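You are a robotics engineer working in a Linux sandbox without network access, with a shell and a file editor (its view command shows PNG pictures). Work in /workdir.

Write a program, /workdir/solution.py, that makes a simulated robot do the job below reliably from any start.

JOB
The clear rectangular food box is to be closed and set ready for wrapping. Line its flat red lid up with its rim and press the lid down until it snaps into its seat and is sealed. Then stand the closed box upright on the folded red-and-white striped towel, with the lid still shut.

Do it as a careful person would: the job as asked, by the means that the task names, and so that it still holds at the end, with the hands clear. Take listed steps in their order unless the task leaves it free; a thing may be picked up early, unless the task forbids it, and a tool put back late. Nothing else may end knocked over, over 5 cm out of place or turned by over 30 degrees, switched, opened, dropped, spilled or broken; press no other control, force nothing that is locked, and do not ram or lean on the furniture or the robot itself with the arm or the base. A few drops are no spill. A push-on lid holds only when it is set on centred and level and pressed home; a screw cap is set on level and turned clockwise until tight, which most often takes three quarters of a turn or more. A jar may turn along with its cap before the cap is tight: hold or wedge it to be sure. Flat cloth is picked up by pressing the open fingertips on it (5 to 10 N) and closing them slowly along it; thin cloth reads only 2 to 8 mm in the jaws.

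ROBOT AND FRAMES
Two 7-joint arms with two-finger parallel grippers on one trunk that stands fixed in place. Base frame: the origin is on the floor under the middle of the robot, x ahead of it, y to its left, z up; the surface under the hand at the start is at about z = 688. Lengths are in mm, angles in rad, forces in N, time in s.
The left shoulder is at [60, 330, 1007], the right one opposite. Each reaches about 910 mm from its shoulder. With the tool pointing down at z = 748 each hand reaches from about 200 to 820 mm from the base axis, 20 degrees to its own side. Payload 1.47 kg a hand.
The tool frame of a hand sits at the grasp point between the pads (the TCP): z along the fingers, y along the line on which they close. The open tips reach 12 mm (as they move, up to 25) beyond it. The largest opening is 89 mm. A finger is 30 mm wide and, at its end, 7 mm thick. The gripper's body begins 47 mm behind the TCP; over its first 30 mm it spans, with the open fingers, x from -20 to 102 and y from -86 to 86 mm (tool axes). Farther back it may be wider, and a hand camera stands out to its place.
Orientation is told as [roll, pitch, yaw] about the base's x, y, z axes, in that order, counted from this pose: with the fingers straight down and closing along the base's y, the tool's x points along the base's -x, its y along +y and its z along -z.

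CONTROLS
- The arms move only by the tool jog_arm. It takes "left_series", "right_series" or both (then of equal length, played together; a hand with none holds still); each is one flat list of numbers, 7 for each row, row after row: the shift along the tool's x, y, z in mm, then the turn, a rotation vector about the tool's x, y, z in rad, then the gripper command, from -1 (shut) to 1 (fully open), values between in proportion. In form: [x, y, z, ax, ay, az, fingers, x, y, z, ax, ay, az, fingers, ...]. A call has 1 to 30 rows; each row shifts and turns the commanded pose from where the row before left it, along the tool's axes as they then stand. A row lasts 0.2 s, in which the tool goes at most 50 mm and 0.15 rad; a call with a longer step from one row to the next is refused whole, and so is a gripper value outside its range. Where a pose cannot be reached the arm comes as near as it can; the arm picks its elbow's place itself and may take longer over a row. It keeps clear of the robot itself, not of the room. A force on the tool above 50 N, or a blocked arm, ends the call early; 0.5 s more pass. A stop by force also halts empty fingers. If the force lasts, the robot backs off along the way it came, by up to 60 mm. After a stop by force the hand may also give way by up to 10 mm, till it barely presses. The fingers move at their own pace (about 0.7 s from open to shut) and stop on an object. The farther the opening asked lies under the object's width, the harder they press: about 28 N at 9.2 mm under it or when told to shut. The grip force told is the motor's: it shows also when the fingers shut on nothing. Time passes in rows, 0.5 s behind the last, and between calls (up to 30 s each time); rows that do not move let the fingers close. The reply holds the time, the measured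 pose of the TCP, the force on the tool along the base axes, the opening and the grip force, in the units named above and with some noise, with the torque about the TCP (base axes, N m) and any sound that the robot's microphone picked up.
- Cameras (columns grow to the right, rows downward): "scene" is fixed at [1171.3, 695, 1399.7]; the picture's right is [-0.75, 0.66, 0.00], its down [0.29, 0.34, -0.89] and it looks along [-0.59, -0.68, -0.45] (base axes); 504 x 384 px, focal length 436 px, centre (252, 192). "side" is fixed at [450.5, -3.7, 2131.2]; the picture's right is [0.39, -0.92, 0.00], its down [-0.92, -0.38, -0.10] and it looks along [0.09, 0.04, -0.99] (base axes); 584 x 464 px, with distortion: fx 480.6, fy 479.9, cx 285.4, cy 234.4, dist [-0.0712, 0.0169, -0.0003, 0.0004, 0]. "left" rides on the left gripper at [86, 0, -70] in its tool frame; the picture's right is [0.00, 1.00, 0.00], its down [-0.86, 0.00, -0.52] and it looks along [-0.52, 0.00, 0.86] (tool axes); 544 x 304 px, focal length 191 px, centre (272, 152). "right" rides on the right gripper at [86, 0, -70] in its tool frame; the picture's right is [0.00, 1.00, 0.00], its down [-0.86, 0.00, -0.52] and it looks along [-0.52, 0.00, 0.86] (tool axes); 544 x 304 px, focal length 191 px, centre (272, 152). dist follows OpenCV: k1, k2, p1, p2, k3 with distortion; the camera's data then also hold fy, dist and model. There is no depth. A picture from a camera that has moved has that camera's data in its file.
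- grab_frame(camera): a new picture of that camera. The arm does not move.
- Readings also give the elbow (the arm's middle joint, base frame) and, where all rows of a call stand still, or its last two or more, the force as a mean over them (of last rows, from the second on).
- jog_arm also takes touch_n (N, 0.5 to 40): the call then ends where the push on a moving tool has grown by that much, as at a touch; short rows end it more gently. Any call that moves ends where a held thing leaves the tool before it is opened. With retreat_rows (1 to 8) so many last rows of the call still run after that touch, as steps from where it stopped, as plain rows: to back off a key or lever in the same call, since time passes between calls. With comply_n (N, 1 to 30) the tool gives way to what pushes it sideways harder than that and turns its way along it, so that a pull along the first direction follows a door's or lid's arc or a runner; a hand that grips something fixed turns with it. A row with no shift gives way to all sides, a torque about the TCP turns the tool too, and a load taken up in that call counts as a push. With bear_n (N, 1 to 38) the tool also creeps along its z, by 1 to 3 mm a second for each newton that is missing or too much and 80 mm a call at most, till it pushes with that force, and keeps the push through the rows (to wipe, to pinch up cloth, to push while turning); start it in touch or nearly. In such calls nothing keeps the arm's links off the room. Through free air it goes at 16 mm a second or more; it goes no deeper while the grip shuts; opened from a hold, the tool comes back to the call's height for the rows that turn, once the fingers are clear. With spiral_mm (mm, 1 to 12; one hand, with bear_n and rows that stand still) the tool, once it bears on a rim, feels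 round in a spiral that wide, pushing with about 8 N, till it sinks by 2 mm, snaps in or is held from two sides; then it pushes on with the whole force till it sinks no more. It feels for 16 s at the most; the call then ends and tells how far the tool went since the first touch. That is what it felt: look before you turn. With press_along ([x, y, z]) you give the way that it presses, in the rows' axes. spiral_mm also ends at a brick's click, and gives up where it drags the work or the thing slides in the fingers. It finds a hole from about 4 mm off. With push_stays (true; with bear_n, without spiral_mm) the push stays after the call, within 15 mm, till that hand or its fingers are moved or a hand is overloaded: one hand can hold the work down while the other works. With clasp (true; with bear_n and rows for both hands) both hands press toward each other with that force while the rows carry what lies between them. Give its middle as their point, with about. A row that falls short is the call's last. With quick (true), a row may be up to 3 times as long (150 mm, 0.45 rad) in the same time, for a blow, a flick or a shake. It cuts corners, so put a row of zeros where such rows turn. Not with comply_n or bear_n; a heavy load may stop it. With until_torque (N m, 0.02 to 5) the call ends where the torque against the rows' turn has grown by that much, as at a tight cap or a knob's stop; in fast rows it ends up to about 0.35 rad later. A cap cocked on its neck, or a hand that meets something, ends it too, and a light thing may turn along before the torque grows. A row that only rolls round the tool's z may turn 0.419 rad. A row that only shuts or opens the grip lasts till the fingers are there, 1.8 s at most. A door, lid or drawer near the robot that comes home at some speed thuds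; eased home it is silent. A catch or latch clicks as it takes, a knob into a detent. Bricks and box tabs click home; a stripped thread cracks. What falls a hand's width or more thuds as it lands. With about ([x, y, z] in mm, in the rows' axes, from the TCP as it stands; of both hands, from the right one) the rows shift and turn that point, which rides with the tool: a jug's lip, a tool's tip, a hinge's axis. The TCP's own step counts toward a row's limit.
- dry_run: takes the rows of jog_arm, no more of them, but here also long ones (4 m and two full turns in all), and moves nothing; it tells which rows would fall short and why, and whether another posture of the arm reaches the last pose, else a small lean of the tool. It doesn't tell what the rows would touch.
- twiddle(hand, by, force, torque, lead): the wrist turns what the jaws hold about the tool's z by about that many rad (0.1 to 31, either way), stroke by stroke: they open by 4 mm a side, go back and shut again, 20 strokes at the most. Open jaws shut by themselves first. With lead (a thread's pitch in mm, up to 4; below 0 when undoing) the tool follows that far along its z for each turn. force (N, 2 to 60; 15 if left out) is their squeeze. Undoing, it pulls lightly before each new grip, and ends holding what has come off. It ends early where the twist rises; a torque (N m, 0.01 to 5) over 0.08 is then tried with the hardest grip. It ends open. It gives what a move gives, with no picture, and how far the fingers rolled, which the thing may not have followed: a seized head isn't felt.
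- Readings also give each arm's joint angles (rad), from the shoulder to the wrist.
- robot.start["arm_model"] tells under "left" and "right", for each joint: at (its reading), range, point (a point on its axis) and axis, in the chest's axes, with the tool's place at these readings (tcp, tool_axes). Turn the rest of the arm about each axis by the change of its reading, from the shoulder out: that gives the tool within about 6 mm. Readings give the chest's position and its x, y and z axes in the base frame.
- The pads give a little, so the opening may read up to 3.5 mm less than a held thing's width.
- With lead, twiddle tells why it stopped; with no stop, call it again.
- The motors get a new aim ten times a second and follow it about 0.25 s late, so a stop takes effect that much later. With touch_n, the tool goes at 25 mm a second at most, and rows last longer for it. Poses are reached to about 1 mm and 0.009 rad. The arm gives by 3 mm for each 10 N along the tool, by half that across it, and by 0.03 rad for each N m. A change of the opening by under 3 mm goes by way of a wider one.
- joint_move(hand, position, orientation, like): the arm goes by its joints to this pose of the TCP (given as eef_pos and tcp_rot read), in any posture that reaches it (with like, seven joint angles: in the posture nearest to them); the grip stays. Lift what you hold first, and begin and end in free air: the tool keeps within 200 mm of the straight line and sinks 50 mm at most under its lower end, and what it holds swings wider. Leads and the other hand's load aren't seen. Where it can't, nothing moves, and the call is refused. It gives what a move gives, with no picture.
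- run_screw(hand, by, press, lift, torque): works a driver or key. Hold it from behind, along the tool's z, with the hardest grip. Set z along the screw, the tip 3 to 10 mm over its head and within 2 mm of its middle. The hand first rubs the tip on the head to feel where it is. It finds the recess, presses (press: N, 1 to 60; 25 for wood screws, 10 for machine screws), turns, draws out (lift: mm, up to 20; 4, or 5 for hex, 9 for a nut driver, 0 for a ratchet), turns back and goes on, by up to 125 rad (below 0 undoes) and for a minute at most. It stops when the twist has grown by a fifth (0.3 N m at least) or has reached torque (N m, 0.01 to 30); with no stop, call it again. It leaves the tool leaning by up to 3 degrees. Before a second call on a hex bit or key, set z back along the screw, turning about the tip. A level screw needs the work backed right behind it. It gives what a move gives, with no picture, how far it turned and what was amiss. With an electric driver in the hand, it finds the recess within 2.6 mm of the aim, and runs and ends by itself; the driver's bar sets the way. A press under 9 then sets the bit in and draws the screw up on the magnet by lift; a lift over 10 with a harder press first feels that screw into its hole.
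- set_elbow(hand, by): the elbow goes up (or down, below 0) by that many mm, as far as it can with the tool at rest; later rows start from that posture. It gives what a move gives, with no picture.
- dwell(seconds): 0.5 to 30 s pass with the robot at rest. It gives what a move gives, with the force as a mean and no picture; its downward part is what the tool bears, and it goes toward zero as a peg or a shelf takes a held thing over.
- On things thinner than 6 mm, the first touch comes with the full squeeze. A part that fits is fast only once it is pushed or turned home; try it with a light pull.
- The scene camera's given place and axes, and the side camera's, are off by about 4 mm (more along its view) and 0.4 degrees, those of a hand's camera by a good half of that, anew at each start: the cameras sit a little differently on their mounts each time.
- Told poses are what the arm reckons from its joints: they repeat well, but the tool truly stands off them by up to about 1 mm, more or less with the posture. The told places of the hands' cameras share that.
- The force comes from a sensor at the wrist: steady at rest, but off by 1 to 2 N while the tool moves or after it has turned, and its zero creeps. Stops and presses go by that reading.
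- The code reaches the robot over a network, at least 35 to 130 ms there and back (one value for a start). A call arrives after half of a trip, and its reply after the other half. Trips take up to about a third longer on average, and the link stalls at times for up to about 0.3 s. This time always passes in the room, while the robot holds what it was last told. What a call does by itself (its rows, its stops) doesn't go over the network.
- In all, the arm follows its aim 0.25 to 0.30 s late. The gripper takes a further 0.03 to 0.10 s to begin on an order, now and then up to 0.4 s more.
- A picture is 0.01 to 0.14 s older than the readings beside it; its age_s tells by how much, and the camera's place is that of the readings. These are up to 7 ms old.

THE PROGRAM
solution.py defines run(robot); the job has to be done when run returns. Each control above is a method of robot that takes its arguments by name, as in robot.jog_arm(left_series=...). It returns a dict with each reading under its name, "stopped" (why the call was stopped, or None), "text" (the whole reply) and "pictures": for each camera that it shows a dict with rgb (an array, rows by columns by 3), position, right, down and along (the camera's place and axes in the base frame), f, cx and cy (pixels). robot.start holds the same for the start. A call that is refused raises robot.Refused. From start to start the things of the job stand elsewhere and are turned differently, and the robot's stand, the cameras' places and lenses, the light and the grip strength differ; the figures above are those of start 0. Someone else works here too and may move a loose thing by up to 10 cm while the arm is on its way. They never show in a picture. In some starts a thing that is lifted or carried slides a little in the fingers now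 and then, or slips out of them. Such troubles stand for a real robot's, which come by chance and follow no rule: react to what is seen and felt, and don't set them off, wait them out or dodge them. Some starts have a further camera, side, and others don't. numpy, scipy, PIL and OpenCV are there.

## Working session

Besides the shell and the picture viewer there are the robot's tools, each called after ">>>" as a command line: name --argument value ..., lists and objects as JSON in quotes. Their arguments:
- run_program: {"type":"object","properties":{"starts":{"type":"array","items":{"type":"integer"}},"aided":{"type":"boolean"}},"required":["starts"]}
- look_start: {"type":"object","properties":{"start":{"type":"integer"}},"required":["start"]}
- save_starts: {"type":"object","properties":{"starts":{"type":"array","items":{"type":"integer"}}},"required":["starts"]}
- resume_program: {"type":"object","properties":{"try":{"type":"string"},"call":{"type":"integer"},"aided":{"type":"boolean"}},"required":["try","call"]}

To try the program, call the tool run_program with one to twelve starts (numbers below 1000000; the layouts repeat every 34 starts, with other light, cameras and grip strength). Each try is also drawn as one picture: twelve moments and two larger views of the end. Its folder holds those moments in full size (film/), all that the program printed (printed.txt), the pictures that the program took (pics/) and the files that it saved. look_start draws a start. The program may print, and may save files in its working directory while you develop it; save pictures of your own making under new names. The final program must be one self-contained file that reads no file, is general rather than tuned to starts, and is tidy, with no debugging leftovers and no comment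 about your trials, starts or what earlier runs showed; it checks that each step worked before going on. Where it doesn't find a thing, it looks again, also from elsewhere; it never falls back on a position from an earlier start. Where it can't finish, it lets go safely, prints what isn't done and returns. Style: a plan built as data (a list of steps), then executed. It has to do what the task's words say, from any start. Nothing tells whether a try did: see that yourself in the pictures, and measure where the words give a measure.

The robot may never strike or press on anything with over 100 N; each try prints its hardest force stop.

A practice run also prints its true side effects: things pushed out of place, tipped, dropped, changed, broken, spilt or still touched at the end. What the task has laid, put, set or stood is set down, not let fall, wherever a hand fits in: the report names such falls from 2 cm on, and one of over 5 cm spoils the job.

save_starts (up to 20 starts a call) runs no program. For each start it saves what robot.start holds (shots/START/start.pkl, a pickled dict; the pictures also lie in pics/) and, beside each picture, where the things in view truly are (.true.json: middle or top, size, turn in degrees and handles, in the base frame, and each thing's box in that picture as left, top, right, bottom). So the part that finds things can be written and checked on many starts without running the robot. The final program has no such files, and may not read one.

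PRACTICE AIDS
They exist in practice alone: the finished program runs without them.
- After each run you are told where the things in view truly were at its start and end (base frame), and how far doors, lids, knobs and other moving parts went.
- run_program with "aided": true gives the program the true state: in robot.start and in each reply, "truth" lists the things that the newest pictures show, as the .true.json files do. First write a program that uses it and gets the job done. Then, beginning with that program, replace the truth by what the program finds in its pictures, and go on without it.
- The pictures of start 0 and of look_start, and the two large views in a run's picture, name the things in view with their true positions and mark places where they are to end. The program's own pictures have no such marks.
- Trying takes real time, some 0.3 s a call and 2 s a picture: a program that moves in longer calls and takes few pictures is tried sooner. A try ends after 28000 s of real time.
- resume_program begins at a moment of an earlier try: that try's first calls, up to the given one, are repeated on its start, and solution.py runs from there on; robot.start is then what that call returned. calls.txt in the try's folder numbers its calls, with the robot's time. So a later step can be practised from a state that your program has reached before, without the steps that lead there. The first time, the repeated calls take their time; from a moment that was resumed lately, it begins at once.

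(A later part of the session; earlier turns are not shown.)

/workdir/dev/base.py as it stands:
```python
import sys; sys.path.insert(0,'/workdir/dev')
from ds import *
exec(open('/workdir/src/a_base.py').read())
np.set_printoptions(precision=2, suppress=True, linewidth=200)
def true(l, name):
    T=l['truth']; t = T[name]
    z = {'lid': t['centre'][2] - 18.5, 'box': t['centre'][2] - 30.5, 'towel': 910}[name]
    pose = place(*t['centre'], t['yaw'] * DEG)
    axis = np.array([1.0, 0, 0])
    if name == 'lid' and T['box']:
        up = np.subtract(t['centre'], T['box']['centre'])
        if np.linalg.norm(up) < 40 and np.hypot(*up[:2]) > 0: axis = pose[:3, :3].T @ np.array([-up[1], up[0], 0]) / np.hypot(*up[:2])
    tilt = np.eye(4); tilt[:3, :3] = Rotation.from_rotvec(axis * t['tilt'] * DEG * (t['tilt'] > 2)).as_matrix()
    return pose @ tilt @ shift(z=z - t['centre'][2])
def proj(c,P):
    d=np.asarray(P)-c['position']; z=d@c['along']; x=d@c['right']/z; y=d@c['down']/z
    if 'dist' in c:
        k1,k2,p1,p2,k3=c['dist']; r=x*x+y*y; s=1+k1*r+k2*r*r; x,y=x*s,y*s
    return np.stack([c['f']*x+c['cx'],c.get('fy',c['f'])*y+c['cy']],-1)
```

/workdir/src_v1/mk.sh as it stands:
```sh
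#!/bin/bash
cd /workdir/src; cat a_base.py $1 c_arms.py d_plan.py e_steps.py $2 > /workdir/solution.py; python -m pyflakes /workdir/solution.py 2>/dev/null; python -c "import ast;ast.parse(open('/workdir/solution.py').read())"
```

>>> run_program --starts '[0,13,5,14]' --aided true

```text
start 0: the program ran to its end; ended at 231 s after 175 calls; force stops 0; side effects: none; picture: runs/034_start0/film.png
truly, at the start (base frame, mm): food box middle [733.0, -213.0, 940.0], turned 54.0 degrees; folded tea towel middle [832.0, 224.0, 918.0], turned -174.0 degrees; spray head middle [264.0, -825.0, 1159.0], slid to -0.0 (shut 0.0, open 70.0); tap spout middle [357.0, -920.0, 1256.0], turned to -0.0 degrees (shut 0.0, open 75.0); lid middle [516.0, -21.0, 928.0], turned -135.0 degrees; soap pump middle [693.0, -762.0, 1092.0], slid to -0.0 (shut 0.0, open 13.0); steel pot middle [278.0, -659.0, 764.0], turned -135.0 degrees; mug middle [410.0, -645.0, 772.0], turned -94.0 degrees; tap lever middle [361.0, -1034.0, 1049.0], turned to 0.0 degrees (shut 0.0, open 32.0); hand soap bottle middle [696.0, -762.0, 992.0], turned -123.0 degrees; tall cut glass middle [531.0, -616.0, 785.0], turned -123.0 degrees
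truly, at the end (base frame, mm): food box middle [829.0, 222.0, 957.0], turned 115.0 degrees; folded tea towel middle [832.0, 224.0, 918.0], turned -174.0 degrees
truly, parts that move: spray head slides from 0 (shut) to 70 (open) mm: -0 at the start, -0 to -0 on the way, -0 at the end; tap spout turns from 0 (shut) to 75 (open) degrees: -0 at the start, -0 to -0 on the way, -0 at the end; soap pump slides from 0 (shut) to 13 (open) mm: -0 at the start, -0 to -0 on the way, -0 at the end; tap lever turns from 0 (shut) to 32 (open) degrees: 0 at the start, 0 to 0 on the way, 0 at the end; wide unit top drawer slides from 0 (shut) to 420 (open) mm: 0 at the start, 0 to 0 on the way, 0 at the end; dial turns from 0 (shut) to 355 (open) degrees: 0 at the start, 0 to 0 on the way, 0 at the end
setback injected: misseat 0
setback: the lid does not lie level on the rim
Done: the closed box stands on the towel.

start 13: the program ran to its end; ended at 278 s after 197 calls; force stops 0; side effects: none; picture: runs/034_start13/film.png
truly, at the start (base frame, mm): food box middle [624.0, -224.0, 940.0], turned 0.0 degrees; folded tea towel middle [663.0, 104.0, 918.0], turned 114.0 degrees; spray head middle [229.0, -861.0, 1159.0], slid to -0.0 (shut 0.0, open 70.0); tap spout middle [321.0, -955.0, 1256.0], turned to -0.0 degrees (shut 0.0, open 75.0); lid middle [481.0, -56.0, 928.0], turned -135.0 degrees; soap pump middle [657.0, -798.0, 1092.0], slid to -0.0 (shut 0.0, open 13.0); mug middle [375.0, -681.0, 772.0], turned -94.0 degrees; steel pot middle [242.0, -695.0, 764.0], turned -135.0 degrees; tall cut glass middle [495.0, -652.0, 785.0], turned -123.0 degrees; mug middle [389.0, -532.0, 772.0], turned -16.0 degrees; hand soap bottle middle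 [661.0, -797.0, 992.0], turned -123.0 degrees; mug middle [457.0, -735.0, 772.0], turned -37.0 degrees; tap lever middle [325.0, -1069.0, 1049.0], turned to 0.0 degrees (shut 0.0, open 32.0); wooden cup middle [320.0, -588.0, 751.0], turned -115.0 degrees
truly, at the end (base frame, mm): food box middle [661.0, 103.0, 957.0], turned -62.0 degrees; folded tea towel middle [663.0, 104.0, 918.0], turned 114.0 degrees; lid middle [661.0, 103.0, 986.0], turned -62.0 degrees
truly, parts that move: spray head slides from 0 (shut) to 70 (open) mm: -0 at the start, -0 to -0 on the way, -0 at the end; tap spout turns from 0 (shut) to 75 (open) degrees: -0 at the start, -0 to -0 on the way, -0 at the end; soap pump slides from 0 (shut) to 13 (open) mm: -0 at the start, -0 to -0 on the way, -0 at the end; tap lever turns from 0 (shut) to 32 (open) degrees: 0 at the start, 0 to 0 on the way, 0 at the end; wide unit top drawer slides from 0 (shut) to 420 (open) mm: 0 at the start, 0 to 0 on the way, 0 at the end
setback: the box is not to be seen
setback injected: misseat 1
setback: the lid does not lie level on the rim
Done: the closed box stands on the towel.

start 5: the program ran to its end; ended at 241 s after 176 calls; force stops 0; side effects: none; picture: runs/034_start5/film.png
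truly, at the start (base frame, mm): food box middle [770.0, -245.0, 940.0], turned 14.0 degrees; folded tea towel middle [713.0, 89.0, 918.0], turned 52.0 degrees; spray boost button middle [252.0, -812.0, 1164.0], slid to -0.0 (shut 0.0, open 2.0); spray head middle [264.0, -825.0, 1159.0], slid to -0.0 (shut 0.0, open 70.0); tap spout middle [357.0, -920.0, 1256.0], turned to -0.0 degrees (shut 0.0, open 75.0); lid middle [516.0, -21.0, 928.0], turned -135.0 degrees; soap pump middle [693.0, -762.0, 1092.0], slid to -0.0 (shut 0.0, open 13.0); tap lever middle [361.0, -1034.0, 1049.0], turned to 0.0 degrees (shut 0.0, open 32.0); steel pot middle [278.0, -659.0, 764.0], turned -135.0 degrees; mug middle [410.0, -645.0, 772.0], turned -94.0 degrees; tap temperature knob middle [366.0, -1029.0, 991.0], turned to -0.0 degrees (shut -45.0, open 45.0)
truly, at the end (base frame, mm): food box middle [716.0, 88.0, 957.0], turned 114.0 degrees; folded tea towel middle [713.0, 89.0, 918.0], turned 52.0 degrees
truly, parts that move: spray boost button slides from 0 (shut) to 2 (open) mm: -0 at the start, -0 to -0 on the way, -0 at the end; spray head slides from 0 (shut) to 70 (open) mm: -0 at the start, -0 to -0 on the way, -0 at the end; tap spout turns from 0 (shut) to 75 (open) degrees: -0 at the start, -0 to -0 on the way, -0 at the end; soap pump slides from 0 (shut) to 13 (open) mm: -0 at the start, -0 to -0 on the way, -0 at the end; tap lever turns from 0 (shut) to 32 (open) degrees: 0 at the start, 0 to 0 on the way, 0 at the end; tap temperature knob turns from -45 (shut) to 45 (open) degrees: -0 at the start, -0 to -0 on the way, -0 at the end; wide unit top drawer slides from 0 (shut) to 420 (open) mm: 0 at the start, 0 to 0 on the way, 0 at the end
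setback injected: misseat 2
setback: the lid does not lie level on the rim
Done: the closed box stands on the towel.

start 14: the program ran to its end; ended at 245 s after 176 calls; force stops 0; side effects: none; picture: runs/034_start14/film.png
truly, at the start (base frame, mm): food box middle [768.0, -191.0, 940.0], turned -69.0 degrees; folded tea towel middle [810.0, 212.0, 918.0], turned -13.0 degrees; spray head middle [264.0, -825.0, 1159.0], slid to -0.0 (shut 0.0, open 70.0); tap spout middle [357.0, -920.0, 1256.0], turned to -0.0 degrees (shut 0.0, open 75.0); lid middle [516.0, -21.0, 928.0], turned -135.0 degrees; soap pump middle [693.0, -762.0, 1092.0], slid to -0.0 (shut 0.0, open 13.0); mug middle [410.0, -645.0, 772.0], turned -94.0 degrees; steel pot middle [278.0, -659.0, 764.0], turned -135.0 degrees; tall cut glass middle [531.0, -616.0, 785.0], turned -123.0 degrees; hand soap bottle middle [696.0, -762.0, 992.0], turned -123.0 degrees; mug middle [425.0, -497.0, 772.0], turned -16.0 degrees; mug middle [492.0, -700.0, 772.0], turned -37.0 degrees
truly, at the end (base frame, mm): food box middle [804.0, 208.0, 957.0], turned -57.0 degrees; folded tea towel middle [810.0, 212.0, 918.0], turned -13.0 degrees
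truly, parts that move: spray head slides from 0 (shut) to 70 (open) mm: -0 at the start, -0 to -0 on the way, -0 at the end; tap spout turns from 0 (shut) to 75 (open) degrees: -0 at the start, -0 to -0 on the way, -0 at the end; soap pump slides from 0 (shut) to 13 (open) mm: -0 at the start, -0 to -0 on the way, -0 at the end; wide unit top drawer slides from 0 (shut) to 420 (open) mm: 0 at the start, 0 to 0 on the way, 0 at the end; dial turns from 0 (shut) to 355 (open) degrees: 0 at the start, 0 to 0 on the way, 0 at the end
setback injected: misseat 3
setback: the lid does not lie level on the rim
Done: the closed box stands on the towel.
```

```bash
cd /workdir; for s in 0 13 5 14; do echo == $s; grep -v "look \|^            " runs/034_start$s/notes.txt | cut -c1-100 | tail -14; grep -c heard runs/034_start$s/log.txt; grep heard runs/034_start$s/log.txt; done; python dev/clear.py 'runs/034_*'
```

```text
== 0
  33.6 s  pick up the lid
  50.6 s  line the lid up with the rim
setback injected: misseat 0
          setback: the lid does not lie level on the rim
  74.5 s  find the lid, the box and the towel
  80.1 s  take the lid off again, as it lies askew
 109.4 s  slide the box to where both arms reach
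 117.8 s  pick up the lid
 135.1 s  line the lid up with the rim
 163.7 s  press the lid home
 178.5 s  pick up the closed box
 198.4 s  stand the box on the towel
 215.4 s  clear the hands and check the result
Done: the closed box stands on the towel.
1
      | heard: snap
== 13
  64.8 s  pick up the lid
  84.0 s  line the lid up with the rim
setback injected: misseat 1
          setback: the lid does not lie level on the rim
 109.6 s  find the lid, the box and the towel
 114.5 s  take the lid off again, as it lies askew
 145.0 s  slide the box to where both arms reach
 153.0 s  pick up the lid
 171.6 s  line the lid up with the rim
 202.0 s  press the lid home
 218.4 s  pick up the closed box
 239.5 s  stand the box on the towel
 258.8 s  clear the hands and check the result
Done: the closed box stands on the towel.
1
      | heard: snap
== 5
  35.2 s  pick up the lid
  51.4 s  line the lid up with the rim
setback injected: misseat 2
          setback: the lid does not lie level on the rim
  75.8 s  find the lid, the box and the towel
  81.7 s  take the lid off again, as it lies askew
 113.5 s  slide the box to where both arms reach
 121.2 s  pick up the lid
 139.4 s  line the lid up with the rim
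 170.3 s  press the lid home
 185.4 s  pick up the closed box
 205.9 s  stand the box on the towel
 222.7 s  clear the hands and check the result
Done: the closed box stands on the towel.
1
      | heard: snap
== 14
  37.1 s  pick up the lid
  53.0 s  line the lid up with the rim
setback injected: misseat 3
          setback: the lid does not lie level on the rim
  81.0 s  find the lid, the box and the towel
  88.3 s  take the lid off again, as it lies askew
 118.0 s  slide the box to where both arms reach
 125.8 s  pick up the lid
 143.7 s  line the lid up with the rim
 173.1 s  press the lid home
 190.2 s  pick up the closed box
 211.1 s  stand the box on the towel
 229.3 s  clear the hands and check the result
Done: the closed box stands on the towel.
1
      | heard: snap
```

View /workdir/runs/034_start5/film.png

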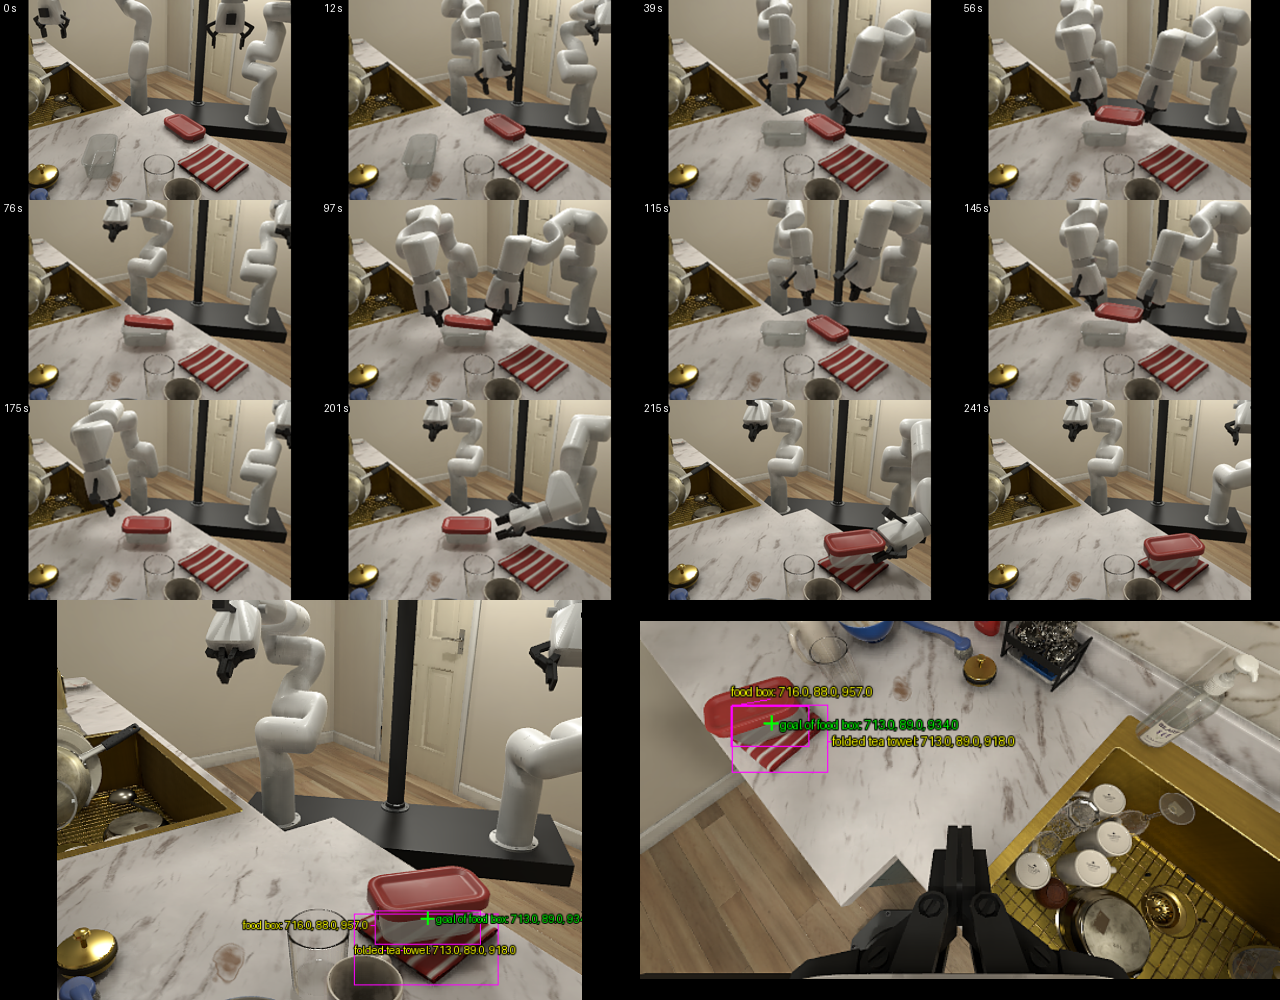

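```bash
cd /workdir; src/mk.sh b_eyes.py "z_debug.py"; cat dev/clear.py | head -50
```

```text
exec(open('/workdir/dev/base.py').read())
import ast
from scipy.spatial.transform import Slerp
def hand_points(w):
    half=50+36*w/89
    P=[[x,s*y,z] for x in(-15,0,15) for s in(-1,1) for y,z in((w/2,18),(w/2+8,18),(w/2+12,-10),(w/2+25,-30),(half,-47),(half,-77),(half*.6,-77))]
    P+=[[x,y,z] for x in(-20,40,75,102) for y in(-20,20) for z in(-47,-77)]
    P+=[[45*math.cos(a),50*math.sin(a),z] for a in np.arange(0,6.28,.5) for z in(-85,-110,-140,-170,-200,-240)]
    return np.array(P,float)
def gaps(T,w,L):
    P=apply(T,hand_points(w)); out=[]
    for c,r,top in ((at(L@shift(215,-255)),40,1002),(at(L@shift(325,-258)),55,1020)):
        d=np.hypot(*(P[:,:2]-c[:2]).T)-r; h=P[:,2]-top
        out.append(np.where((d>0)&(h>0),np.hypot(d,h),np.maximum(d,h)).min())
    return min(out)
if __name__=='__main__':
  for d in sorted(glob.glob('/workdir/runs/'+sys.argv[1])):
    n=int(d.split('start')[1]); L=None; last={}; best={}
    for line in open(d+'/log.txt'):
        m=re.match(r'##\s+lid\s+at \[(.*?)\] yaw (\S+)',line)
        if m and L is None:
            x,y,z=map(float,m.group(1).split()); L=facing(place(x,y,910,float(m.group(2))*DEG),turn('z',1.2))
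        m=re.match(r'(\d+) t=\S+ (\S+) (\S+)',line)
        if m: call=m.group(1)+' '+m.group(3)
        m=re.match(r'\s+(left|right)\s+p (\[.*?\]) r (\[.*?\]) .* w (\S+)',line)
        if m and L is not None:
            h=m.group(1); p=np.array(ast.literal_eval(m.group(2))); R=Rotation.from_euler('xyz',ast.literal_eval(m.group(3)),degrees=True); w=float(m.group(4))
            if h in last:
                S=Slerp([0,1],Rotation.concatenate([last[h][1],R]))
                for s in np.linspace(0,1,8):
                    T=shift(*(last[h][0]*(1-s)+p*s)); T[:3,:3]=S(s).as_matrix(); g=gaps(T@DOWN,w,L); k=call.split()[1].split('>')[0]
                    if g<best.get(k,(999,))[0]: best[k]=(g,call)
            last[h]=(p,R)
    print(os.path.basename(d),[(round(g),c) for g,c in sorted(best.values())[:3]])
```

>>> run_program --starts '[47,48,49,50,51,52,53,71,72,79,68,113]' --aided true

```text
start 47: the program ran to its end; ended at 150 s after 114 calls; force stops 0; side effects: none; picture: runs/035_start47/film.png
truly, at the start (base frame, mm): food box middle [624.0, -224.0, 940.0], turned 0.0 degrees; folded tea towel middle [663.0, 104.0, 918.0], turned 114.0 degrees; spray head middle [229.0, -861.0, 1159.0], slid to -0.0 (shut 0.0, open 70.0); tap spout middle [321.0, -955.0, 1256.0], turned to -0.0 degrees (shut 0.0, open 75.0); lid middle [481.0, -56.0, 928.0], turned -135.0 degrees; soap pump middle [657.0, -798.0, 1092.0], slid to -0.0 (shut 0.0, open 13.0); mug middle [375.0, -681.0, 772.0], turned -94.0 degrees; steel pot middle [242.0, -695.0, 764.0], turned -135.0 degrees; mug middle [389.0, -532.0, 772.0], turned -16.0 degrees; tall cut glass middle [495.0, -652.0, 785.0], turned -123.0 degrees; mug middle [457.0, -735.0, 772.0], turned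 -37.0 degrees; wooden cup middle [320.0, -588.0, 751.0], turned -115.0 degrees; hand soap bottle middle [661.0, -797.0, 992.0], turned -123.0 degrees; short glass middle [438.0, -590.0, 754.0], turned -105.0 degrees; tap lever middle [325.0, -1069.0, 1049.0], turned to 0.0 degrees (shut 0.0, open 32.0); wine glass middle [488.0, -805.0, 814.0], turned -135.0 degrees
truly, at the end (base frame, mm): food box middle [661.0, 103.0, 957.0], turned -64.0 degrees; folded tea towel middle [663.0, 104.0, 918.0], turned 114.0 degrees; lid middle [661.0, 103.0, 986.0], turned -64.0 degrees
truly, parts that move: spray head slides from 0 (shut) to 70 (open) mm: -0 at the start, -0 to -0 on the way, -0 at the end; tap spout turns from 0 (shut) to 75 (open) degrees: -0 at the start, -0 to -0 on the way, -0 at the end; soap pump slides from 0 (shut) to 13 (open) mm: -0 at the start, -0 to -0 on the way, -0 at the end; tap lever turns from 0 (shut) to 32 (open) degrees: 0 at the start, 0 to 0 on the way, 0 at the end; wide unit top drawer slides from 0 (shut) to 420 (open) mm: 0 at the start, 0 to 0 on the way, 0 at the end
Done: the closed box stands on the towel.

start 48: the program ran to its end; ended at 155 s after 114 calls; force stops 0; side effects: none; picture: runs/035_start48/film.png
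truly, at the start (base frame, mm): food box middle [768.0, -191.0, 940.0], turned -69.0 degrees; folded tea towel middle [810.0, 212.0, 918.0], turned -13.0 degrees; lid middle [516.0, -21.0, 928.0], turned -135.0 degrees
truly, at the end (base frame, mm): food box middle [805.0, 208.0, 957.0], turned -59.0 degrees; folded tea towel middle [810.0, 212.0, 918.0], turned -13.0 degrees
truly, parts that move: wide unit top drawer slides from 0 (shut) to 420 (open) mm: 0 at the start, 0 to 0 on the way, 0 at the end; wide unit middle drawer slides from 0 (shut) to 420 (open) mm: 0 at the start, 0 to 0 on the way, 0 at the end; dial turns from 0 (shut) to 355 (open) degrees: 0 at the start, 0 to 0 on the way, 0 at the end
Done: the closed box stands on the towel.

start 49: the program ran to its end; ended at 296 s after 206 calls; force stops 0; side effects: none; picture: runs/035_start49/film.png
truly, at the start (base frame, mm): food box middle [750.0, -175.0, 940.0], turned -134.0 degrees; folded tea towel middle [786.0, 196.0, 918.0], turned -105.0 degrees; lid middle [516.0, -21.0, 928.0], turned -135.0 degrees
truly, at the end (base frame, mm): food box middle [788.0, 200.0, 957.0], turned -57.0 degrees; folded tea towel middle [788.0, 196.0, 918.0], turned -104.0 degrees
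truly, parts that move: wide unit top drawer slides from 0 (shut) to 420 (open) mm: 0 at the start, 0 to 0 on the way, 0 at the end
setback: the box is 77 mm from where it was
setback: the box has slipped too far in the jaws
setback: a finger met something on its way round the box
Done: the closed box stands on the towel.

start 50: the program ran to its end; ended at 162 s after 119 calls; force stops 0; side effects: none; picture: runs/035_start50/film.png
truly, at the start (base frame, mm): food box middle [750.0, -313.0, 940.0], turned 77.0 degrees; folded tea towel middle [771.0, 176.0, 918.0], turned 174.0 degrees; lid middle [516.0, -21.0, 928.0], turned -135.0 degrees
truly, at the end (base frame, mm): food box middle [764.0, 175.0, 957.0], turned 116.0 degrees; folded tea towel middle [771.0, 176.0, 918.0], turned 174.0 degrees
truly, parts that move: wide unit top drawer slides from 0 (shut) to 420 (open) mm: 0 at the start, 0 to 0 on the way, 0 at the end
Done: the closed box stands on the towel.

start 51: the program ran to its end; ended at 193 s after 133 calls; force stops 0; side effects: none; picture: runs/035_start51/film.png
truly, at the start (base frame, mm): food box middle [786.0, -269.0, 940.0], turned -174.0 degrees; folded tea towel middle [760.0, 186.0, 918.0], turned 53.0 degrees; lid middle [516.0, -21.0, 928.0], turned -135.0 degrees
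truly, at the end (base frame, mm): food box middle [756.0, 184.0, 957.0], turned -59.0 degrees; folded tea towel middle [760.0, 186.0, 918.0], turned 53.0 degrees
truly, parts that move: wide unit top drawer slides from 0 (shut) to 420 (open) mm: 0 at the start, 0 to 0 on the way, 0 at the end
setback: the box is 98 mm from where it was
Done: the closed box stands on the towel.

start 52: the program ran to its end; ended at 154 s after 115 calls; force stops 0; side effects: none; picture: runs/035_start52/film.png
truly, at the start (base frame, mm): food box middle [881.0, -277.0, 940.0], turned -120.0 degrees; folded tea towel middle [843.0, 217.0, 918.0], turned 105.0 degrees; lid middle [552.0, -56.0, 928.0], turned -135.0 degrees
truly, at the end (base frame, mm): food box middle [838.0, 214.0, 957.0], turned -57.0 degrees; folded tea towel middle [843.0, 217.0, 918.0], turned 105.0 degrees
truly, parts that move: wide unit top drawer slides from 0 (shut) to 420 (open) mm: 0 at the start, 0 to 0 on the way, 0 at the end
Done: the closed box stands on the towel.

start 53: the program ran to its end; ended at 193 s after 133 calls; force stops 0; side effects: none; picture: runs/035_start53/film.png
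truly, at the start (base frame, mm): food box middle [773.0, -210.0, 940.0], turned 151.0 degrees; folded tea towel middle [733.0, 145.0, 918.0], turned 158.0 degrees; lid middle [552.0, 14.0, 928.0], turned -135.0 degrees
truly, at the end (base frame, mm): food box middle [732.0, 143.0, 957.0], turned 117.0 degrees; folded tea towel middle [733.0, 145.0, 918.0], turned 158.0 degrees
truly, parts that move: wide unit top drawer slides from 0 (shut) to 420 (open) mm: 0 at the start, 0 to 0 on the way, 0 at the end
setback: the box is 89 mm from where it was
Done: the closed box stands on the towel.

start 71: the program ran to its end; ended at 169 s after 124 calls; force stops 0; side effects: none; picture: runs/035_start71/film.png
truly, at the start (base frame, mm): food box middle [610.0, 409.0, 940.0], turned 49.0 degrees; folded tea towel middle [384.0, 552.0, 918.0], turned 67.0 degrees; lid middle [330.0, 350.0, 928.0], turned -90.0 degrees; tumbler middle [585.0, 565.0, 956.0], turned -90.0 degrees; spray boost button middle [702.0, -396.0, 1164.0], slid to -0.0 (shut 0.0, open 2.0); spray head middle [720.0, -397.0, 1159.0], slid to -0.0 (shut 0.0, open 70.0); mug middle [588.0, 675.0, 965.0], turned -150.0 degrees
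truly, at the end (base frame, mm): food box middle [387.0, 552.0, 957.0], turned 104.0 degrees; folded tea towel middle [384.0, 552.0, 918.0], turned 67.0 degrees; lid middle [387.0, 552.0, 986.0], turned -76.0 degrees; spray head middle [720.0, -397.0, 1159.0], slid to -0.0 (shut 0.0, open 70.0); tumbler middle [585.0, 565.0, 956.0], turned -90.0 degrees
truly, parts that move: spray boost button slides from 0 (shut) to 2 (open) mm: -0 at the start, -0 to -0 on the way, -0 at the end; spray head slides from 0 (shut) to 70 (open) mm: -0 at the start, -0 to -0 on the way, -0 at the end; wide unit top drawer slides from 0 (shut) to 420 (open) mm: 0 at the start, 0 to 0 on the way, 0 at the end
Done: the closed box stands on the towel.

start 72: the program ran to its end; ended at 201 s after 149 calls; force stops 0; side effects: none; picture: runs/035_start72/film.png
truly, at the start (base frame, mm): food box middle [548.0, 251.0, 940.0], turned 28.0 degrees; folded tea towel middle [365.0, 595.0, 918.0], turned 153.0 degrees; spray boost button middle [702.0, -446.0, 1164.0], slid to -0.0 (shut 0.0, open 2.0); lid middle [330.0, 300.0, 928.0], turned -90.0 degrees; spray head middle [720.0, -447.0, 1159.0], slid to -0.0 (shut 0.0, open 70.0); tumbler middle [585.0, 515.0, 956.0], turned -90.0 degrees; mug middle [588.0, 625.0, 965.0], turned -150.0 degrees; tap spout middle [852.0, -448.0, 1256.0], turned to -0.0 degrees (shut 0.0, open 75.0)
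truly, at the end (base frame, mm): food box middle [363.0, 601.0, 957.0], turned 102.0 degrees; folded tea towel middle [365.0, 595.0, 918.0], turned 154.0 degrees; spray boost button middle [702.0, -446.0, 1164.0], slid to -0.0 (shut 0.0, open 2.0); spray head middle [720.0, -447.0, 1159.0], slid to -0.0 (shut 0.0, open 70.0); lid middle [363.0, 601.0, 986.0], turned -78.0 degrees; tumbler middle [585.0, 515.0, 956.0], turned -90.0 degrees
truly, parts that move: spray boost button slides from 0 (shut) to 2 (open) mm: -0 at the start, -0 to -0 on the way, -0 at the end; spray head slides from 0 (shut) to 70 (open) mm: -0 at the start, -0 to -0 on the way, -0 at the end; tap spout turns from 0 (shut) to 75 (open) degrees: -0 at the start, -0 to -0 on the way, -0 at the end; wide unit top drawer slides from 0 (shut) to 420 (open) mm: 0 at the start, 0 to 0 on the way, 0 at the end; kettle switch turns from 0 (shut) to 14 (open) degrees: 0 at the start, 0 to 0 on the way, 0 at the end
setback: the box is not to be seen
Done: the closed box stands on the towel.

start 79: the program ran to its end; ended at 167 s after 125 calls; force stops 0; side effects: none; picture: runs/035_start79/film.png
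truly, at the start (base frame, mm): food box middle [607.0, 325.0, 940.0], turned 145.0 degrees; folded tea towel middle [378.0, 633.0, 918.0], turned 109.0 degrees; spray boost button middle [702.0, -446.0, 1164.0], slid to -0.0 (shut 0.0, open 2.0); lid middle [330.0, 300.0, 928.0], turned -90.0 degrees; spray head middle [720.0, -447.0, 1159.0], slid to -0.0 (shut 0.0, open 70.0); tumbler middle [585.0, 515.0, 956.0], turned -90.0 degrees; mug middle [588.0, 625.0, 965.0], turned -150.0 degrees; tap spout middle [852.0, -448.0, 1256.0], turned to -0.0 degrees (shut 0.0, open 75.0)
truly, at the end (base frame, mm): food box middle [373.0, 624.0, 957.0], turned 97.0 degrees; folded tea towel middle [378.0, 633.0, 918.0], turned 110.0 degrees; spray boost button middle [702.0, -446.0, 1164.0], slid to -0.0 (shut 0.0, open 2.0); spray head middle [720.0, -447.0, 1159.0], slid to -0.0 (shut 0.0, open 70.0); lid middle [373.0, 624.0, 986.0], turned -84.0 degrees; tumbler middle [585.0, 515.0, 956.0], turned -90.0 degrees
truly, parts that move: spray boost button slides from 0 (shut) to 2 (open) mm: -0 at the start, -0 to -0 on the way, -0 at the end; spray head slides from 0 (shut) to 70 (open) mm: -0 at the start, -0 to -0 on the way, -0 at the end; tap spout turns from 0 (shut) to 75 (open) degrees: -0 at the start, -0 to -0 on the way, -0 at the end; wide unit top drawer slides from 0 (shut) to 420 (open) mm: 0 at the start, 0 to 0 on the way, 0 at the end
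setback: the box is 82 mm from where it was
Done: the closed box stands on the towel.

start 68: the program ran to its end; ended at 151 s after 113 calls; force stops 0; side effects: none; picture: runs/035_start68/film.png
truly, at the start (base frame, mm): food box middle [733.0, -213.0, 940.0], turned 54.0 degrees; folded tea towel middle [832.0, 224.0, 918.0], turned -174.0 degrees; spray head middle [264.0, -825.0, 1159.0], slid to -0.0 (shut 0.0, open 70.0); tap spout middle [357.0, -920.0, 1256.0], turned to -0.0 degrees (shut 0.0, open 75.0); lid middle [516.0, -21.0, 928.0], turned -135.0 degrees; steel pot middle [278.0, -659.0, 764.0], turned -135.0 degrees; mug middle [410.0, -645.0, 772.0], turned -94.0 degrees; soap pump middle [693.0, -762.0, 1092.0], slid to -0.0 (shut 0.0, open 13.0); tall cut glass middle [531.0, -616.0, 785.0], turned -123.0 degrees; mug middle [425.0, -497.0, 772.0], turned -16.0 degrees; mug middle [492.0, -700.0, 772.0], turned -37.0 degrees; wooden cup middle [355.0, -553.0, 751.0], turned -115.0 degrees; tap lever middle [361.0, -1034.0, 1049.0], turned to 0.0 degrees (shut 0.0, open 32.0); hand soap bottle middle [696.0, -762.0, 992.0], turned -123.0 degrees; short glass middle [473.0, -555.0, 754.0], turned -105.0 degrees; wine glass middle [524.0, -770.0, 814.0], turned -135.0 degrees
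truly, at the end (base frame, mm): food box middle [836.0, 223.0, 957.0], turned 116.0 degrees; folded tea towel middle [832.0, 224.0, 918.0], turned -174.0 degrees
truly, parts that move: spray head slides from 0 (shut) to 70 (open) mm: -0 at the start, -0 to -0 on the way, -0 at the end; tap spout turns from 0 (shut) to 75 (open) degrees: -0 at the start, -0 to -0 on the way, -0 at the end; soap pump slides from 0 (shut) to 13 (open) mm: -0 at the start, -0 to -0 on the way, -0 at the end; tap lever turns from 0 (shut) to 32 (open) degrees: 0 at the start, 0 to 0 on the way, 0 at the end; wide unit top drawer slides from 0 (shut) to 420 (open) mm: 0 at the start, 0 to 0 on the way, 0 at the end; dial turns from 0 (shut) to 355 (open) degrees: 0 at the start, 0 to 0 on the way, 0 at the end
Done: the closed box stands on the towel.

start 113: the program ran to its end; ended at 179 s after 126 calls; force stops 0; side effects: none; picture: runs/035_start113/film.png
truly, at the start (base frame, mm): food box middle [607.0, 325.0, 940.0], turned 145.0 degrees; folded tea towel middle [378.0, 633.0, 918.0], turned 109.0 degrees; lid middle [330.0, 300.0, 928.0], turned -90.0 degrees; tumbler middle [585.0, 515.0, 956.0], turned -90.0 degrees; spray head middle [720.0, -447.0, 1159.0], slid to -0.0 (shut 0.0, open 70.0); mug middle [588.0, 625.0, 965.0], turned -150.0 degrees
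truly, at the end (base frame, mm): food box middle [371.0, 634.0, 957.0], turned 105.0 degrees; folded tea towel middle [378.0, 633.0, 918.0], turned 110.0 degrees; spray boost button middle [702.0, -446.0, 1164.0], slid to -0.0 (shut 0.0, open 2.0); spray head middle [720.0, -447.0, 1159.0], slid to -0.0 (shut 0.0, open 70.0); lid middle [371.0, 634.0, 986.0], turned -75.0 degrees; tumbler middle [585.0, 515.0, 956.0], turned -90.0 degrees
truly, parts that move: spray head slides from 0 (shut) to 70 (open) mm: -0 at the start, -0 to -0 on the way, -0 at the end; wide unit top drawer slides from 0 (shut) to 420 (open) mm: 0 at the start, 0 to 0 on the way, 0 at the end; spray boost button slides from 0 (shut) to 2 (open) mm: -0 at the start, -0 to -0 on the way, -0 at the end
setback: the box is 87 mm from where it was
Done: the closed box stands on the towel.
```

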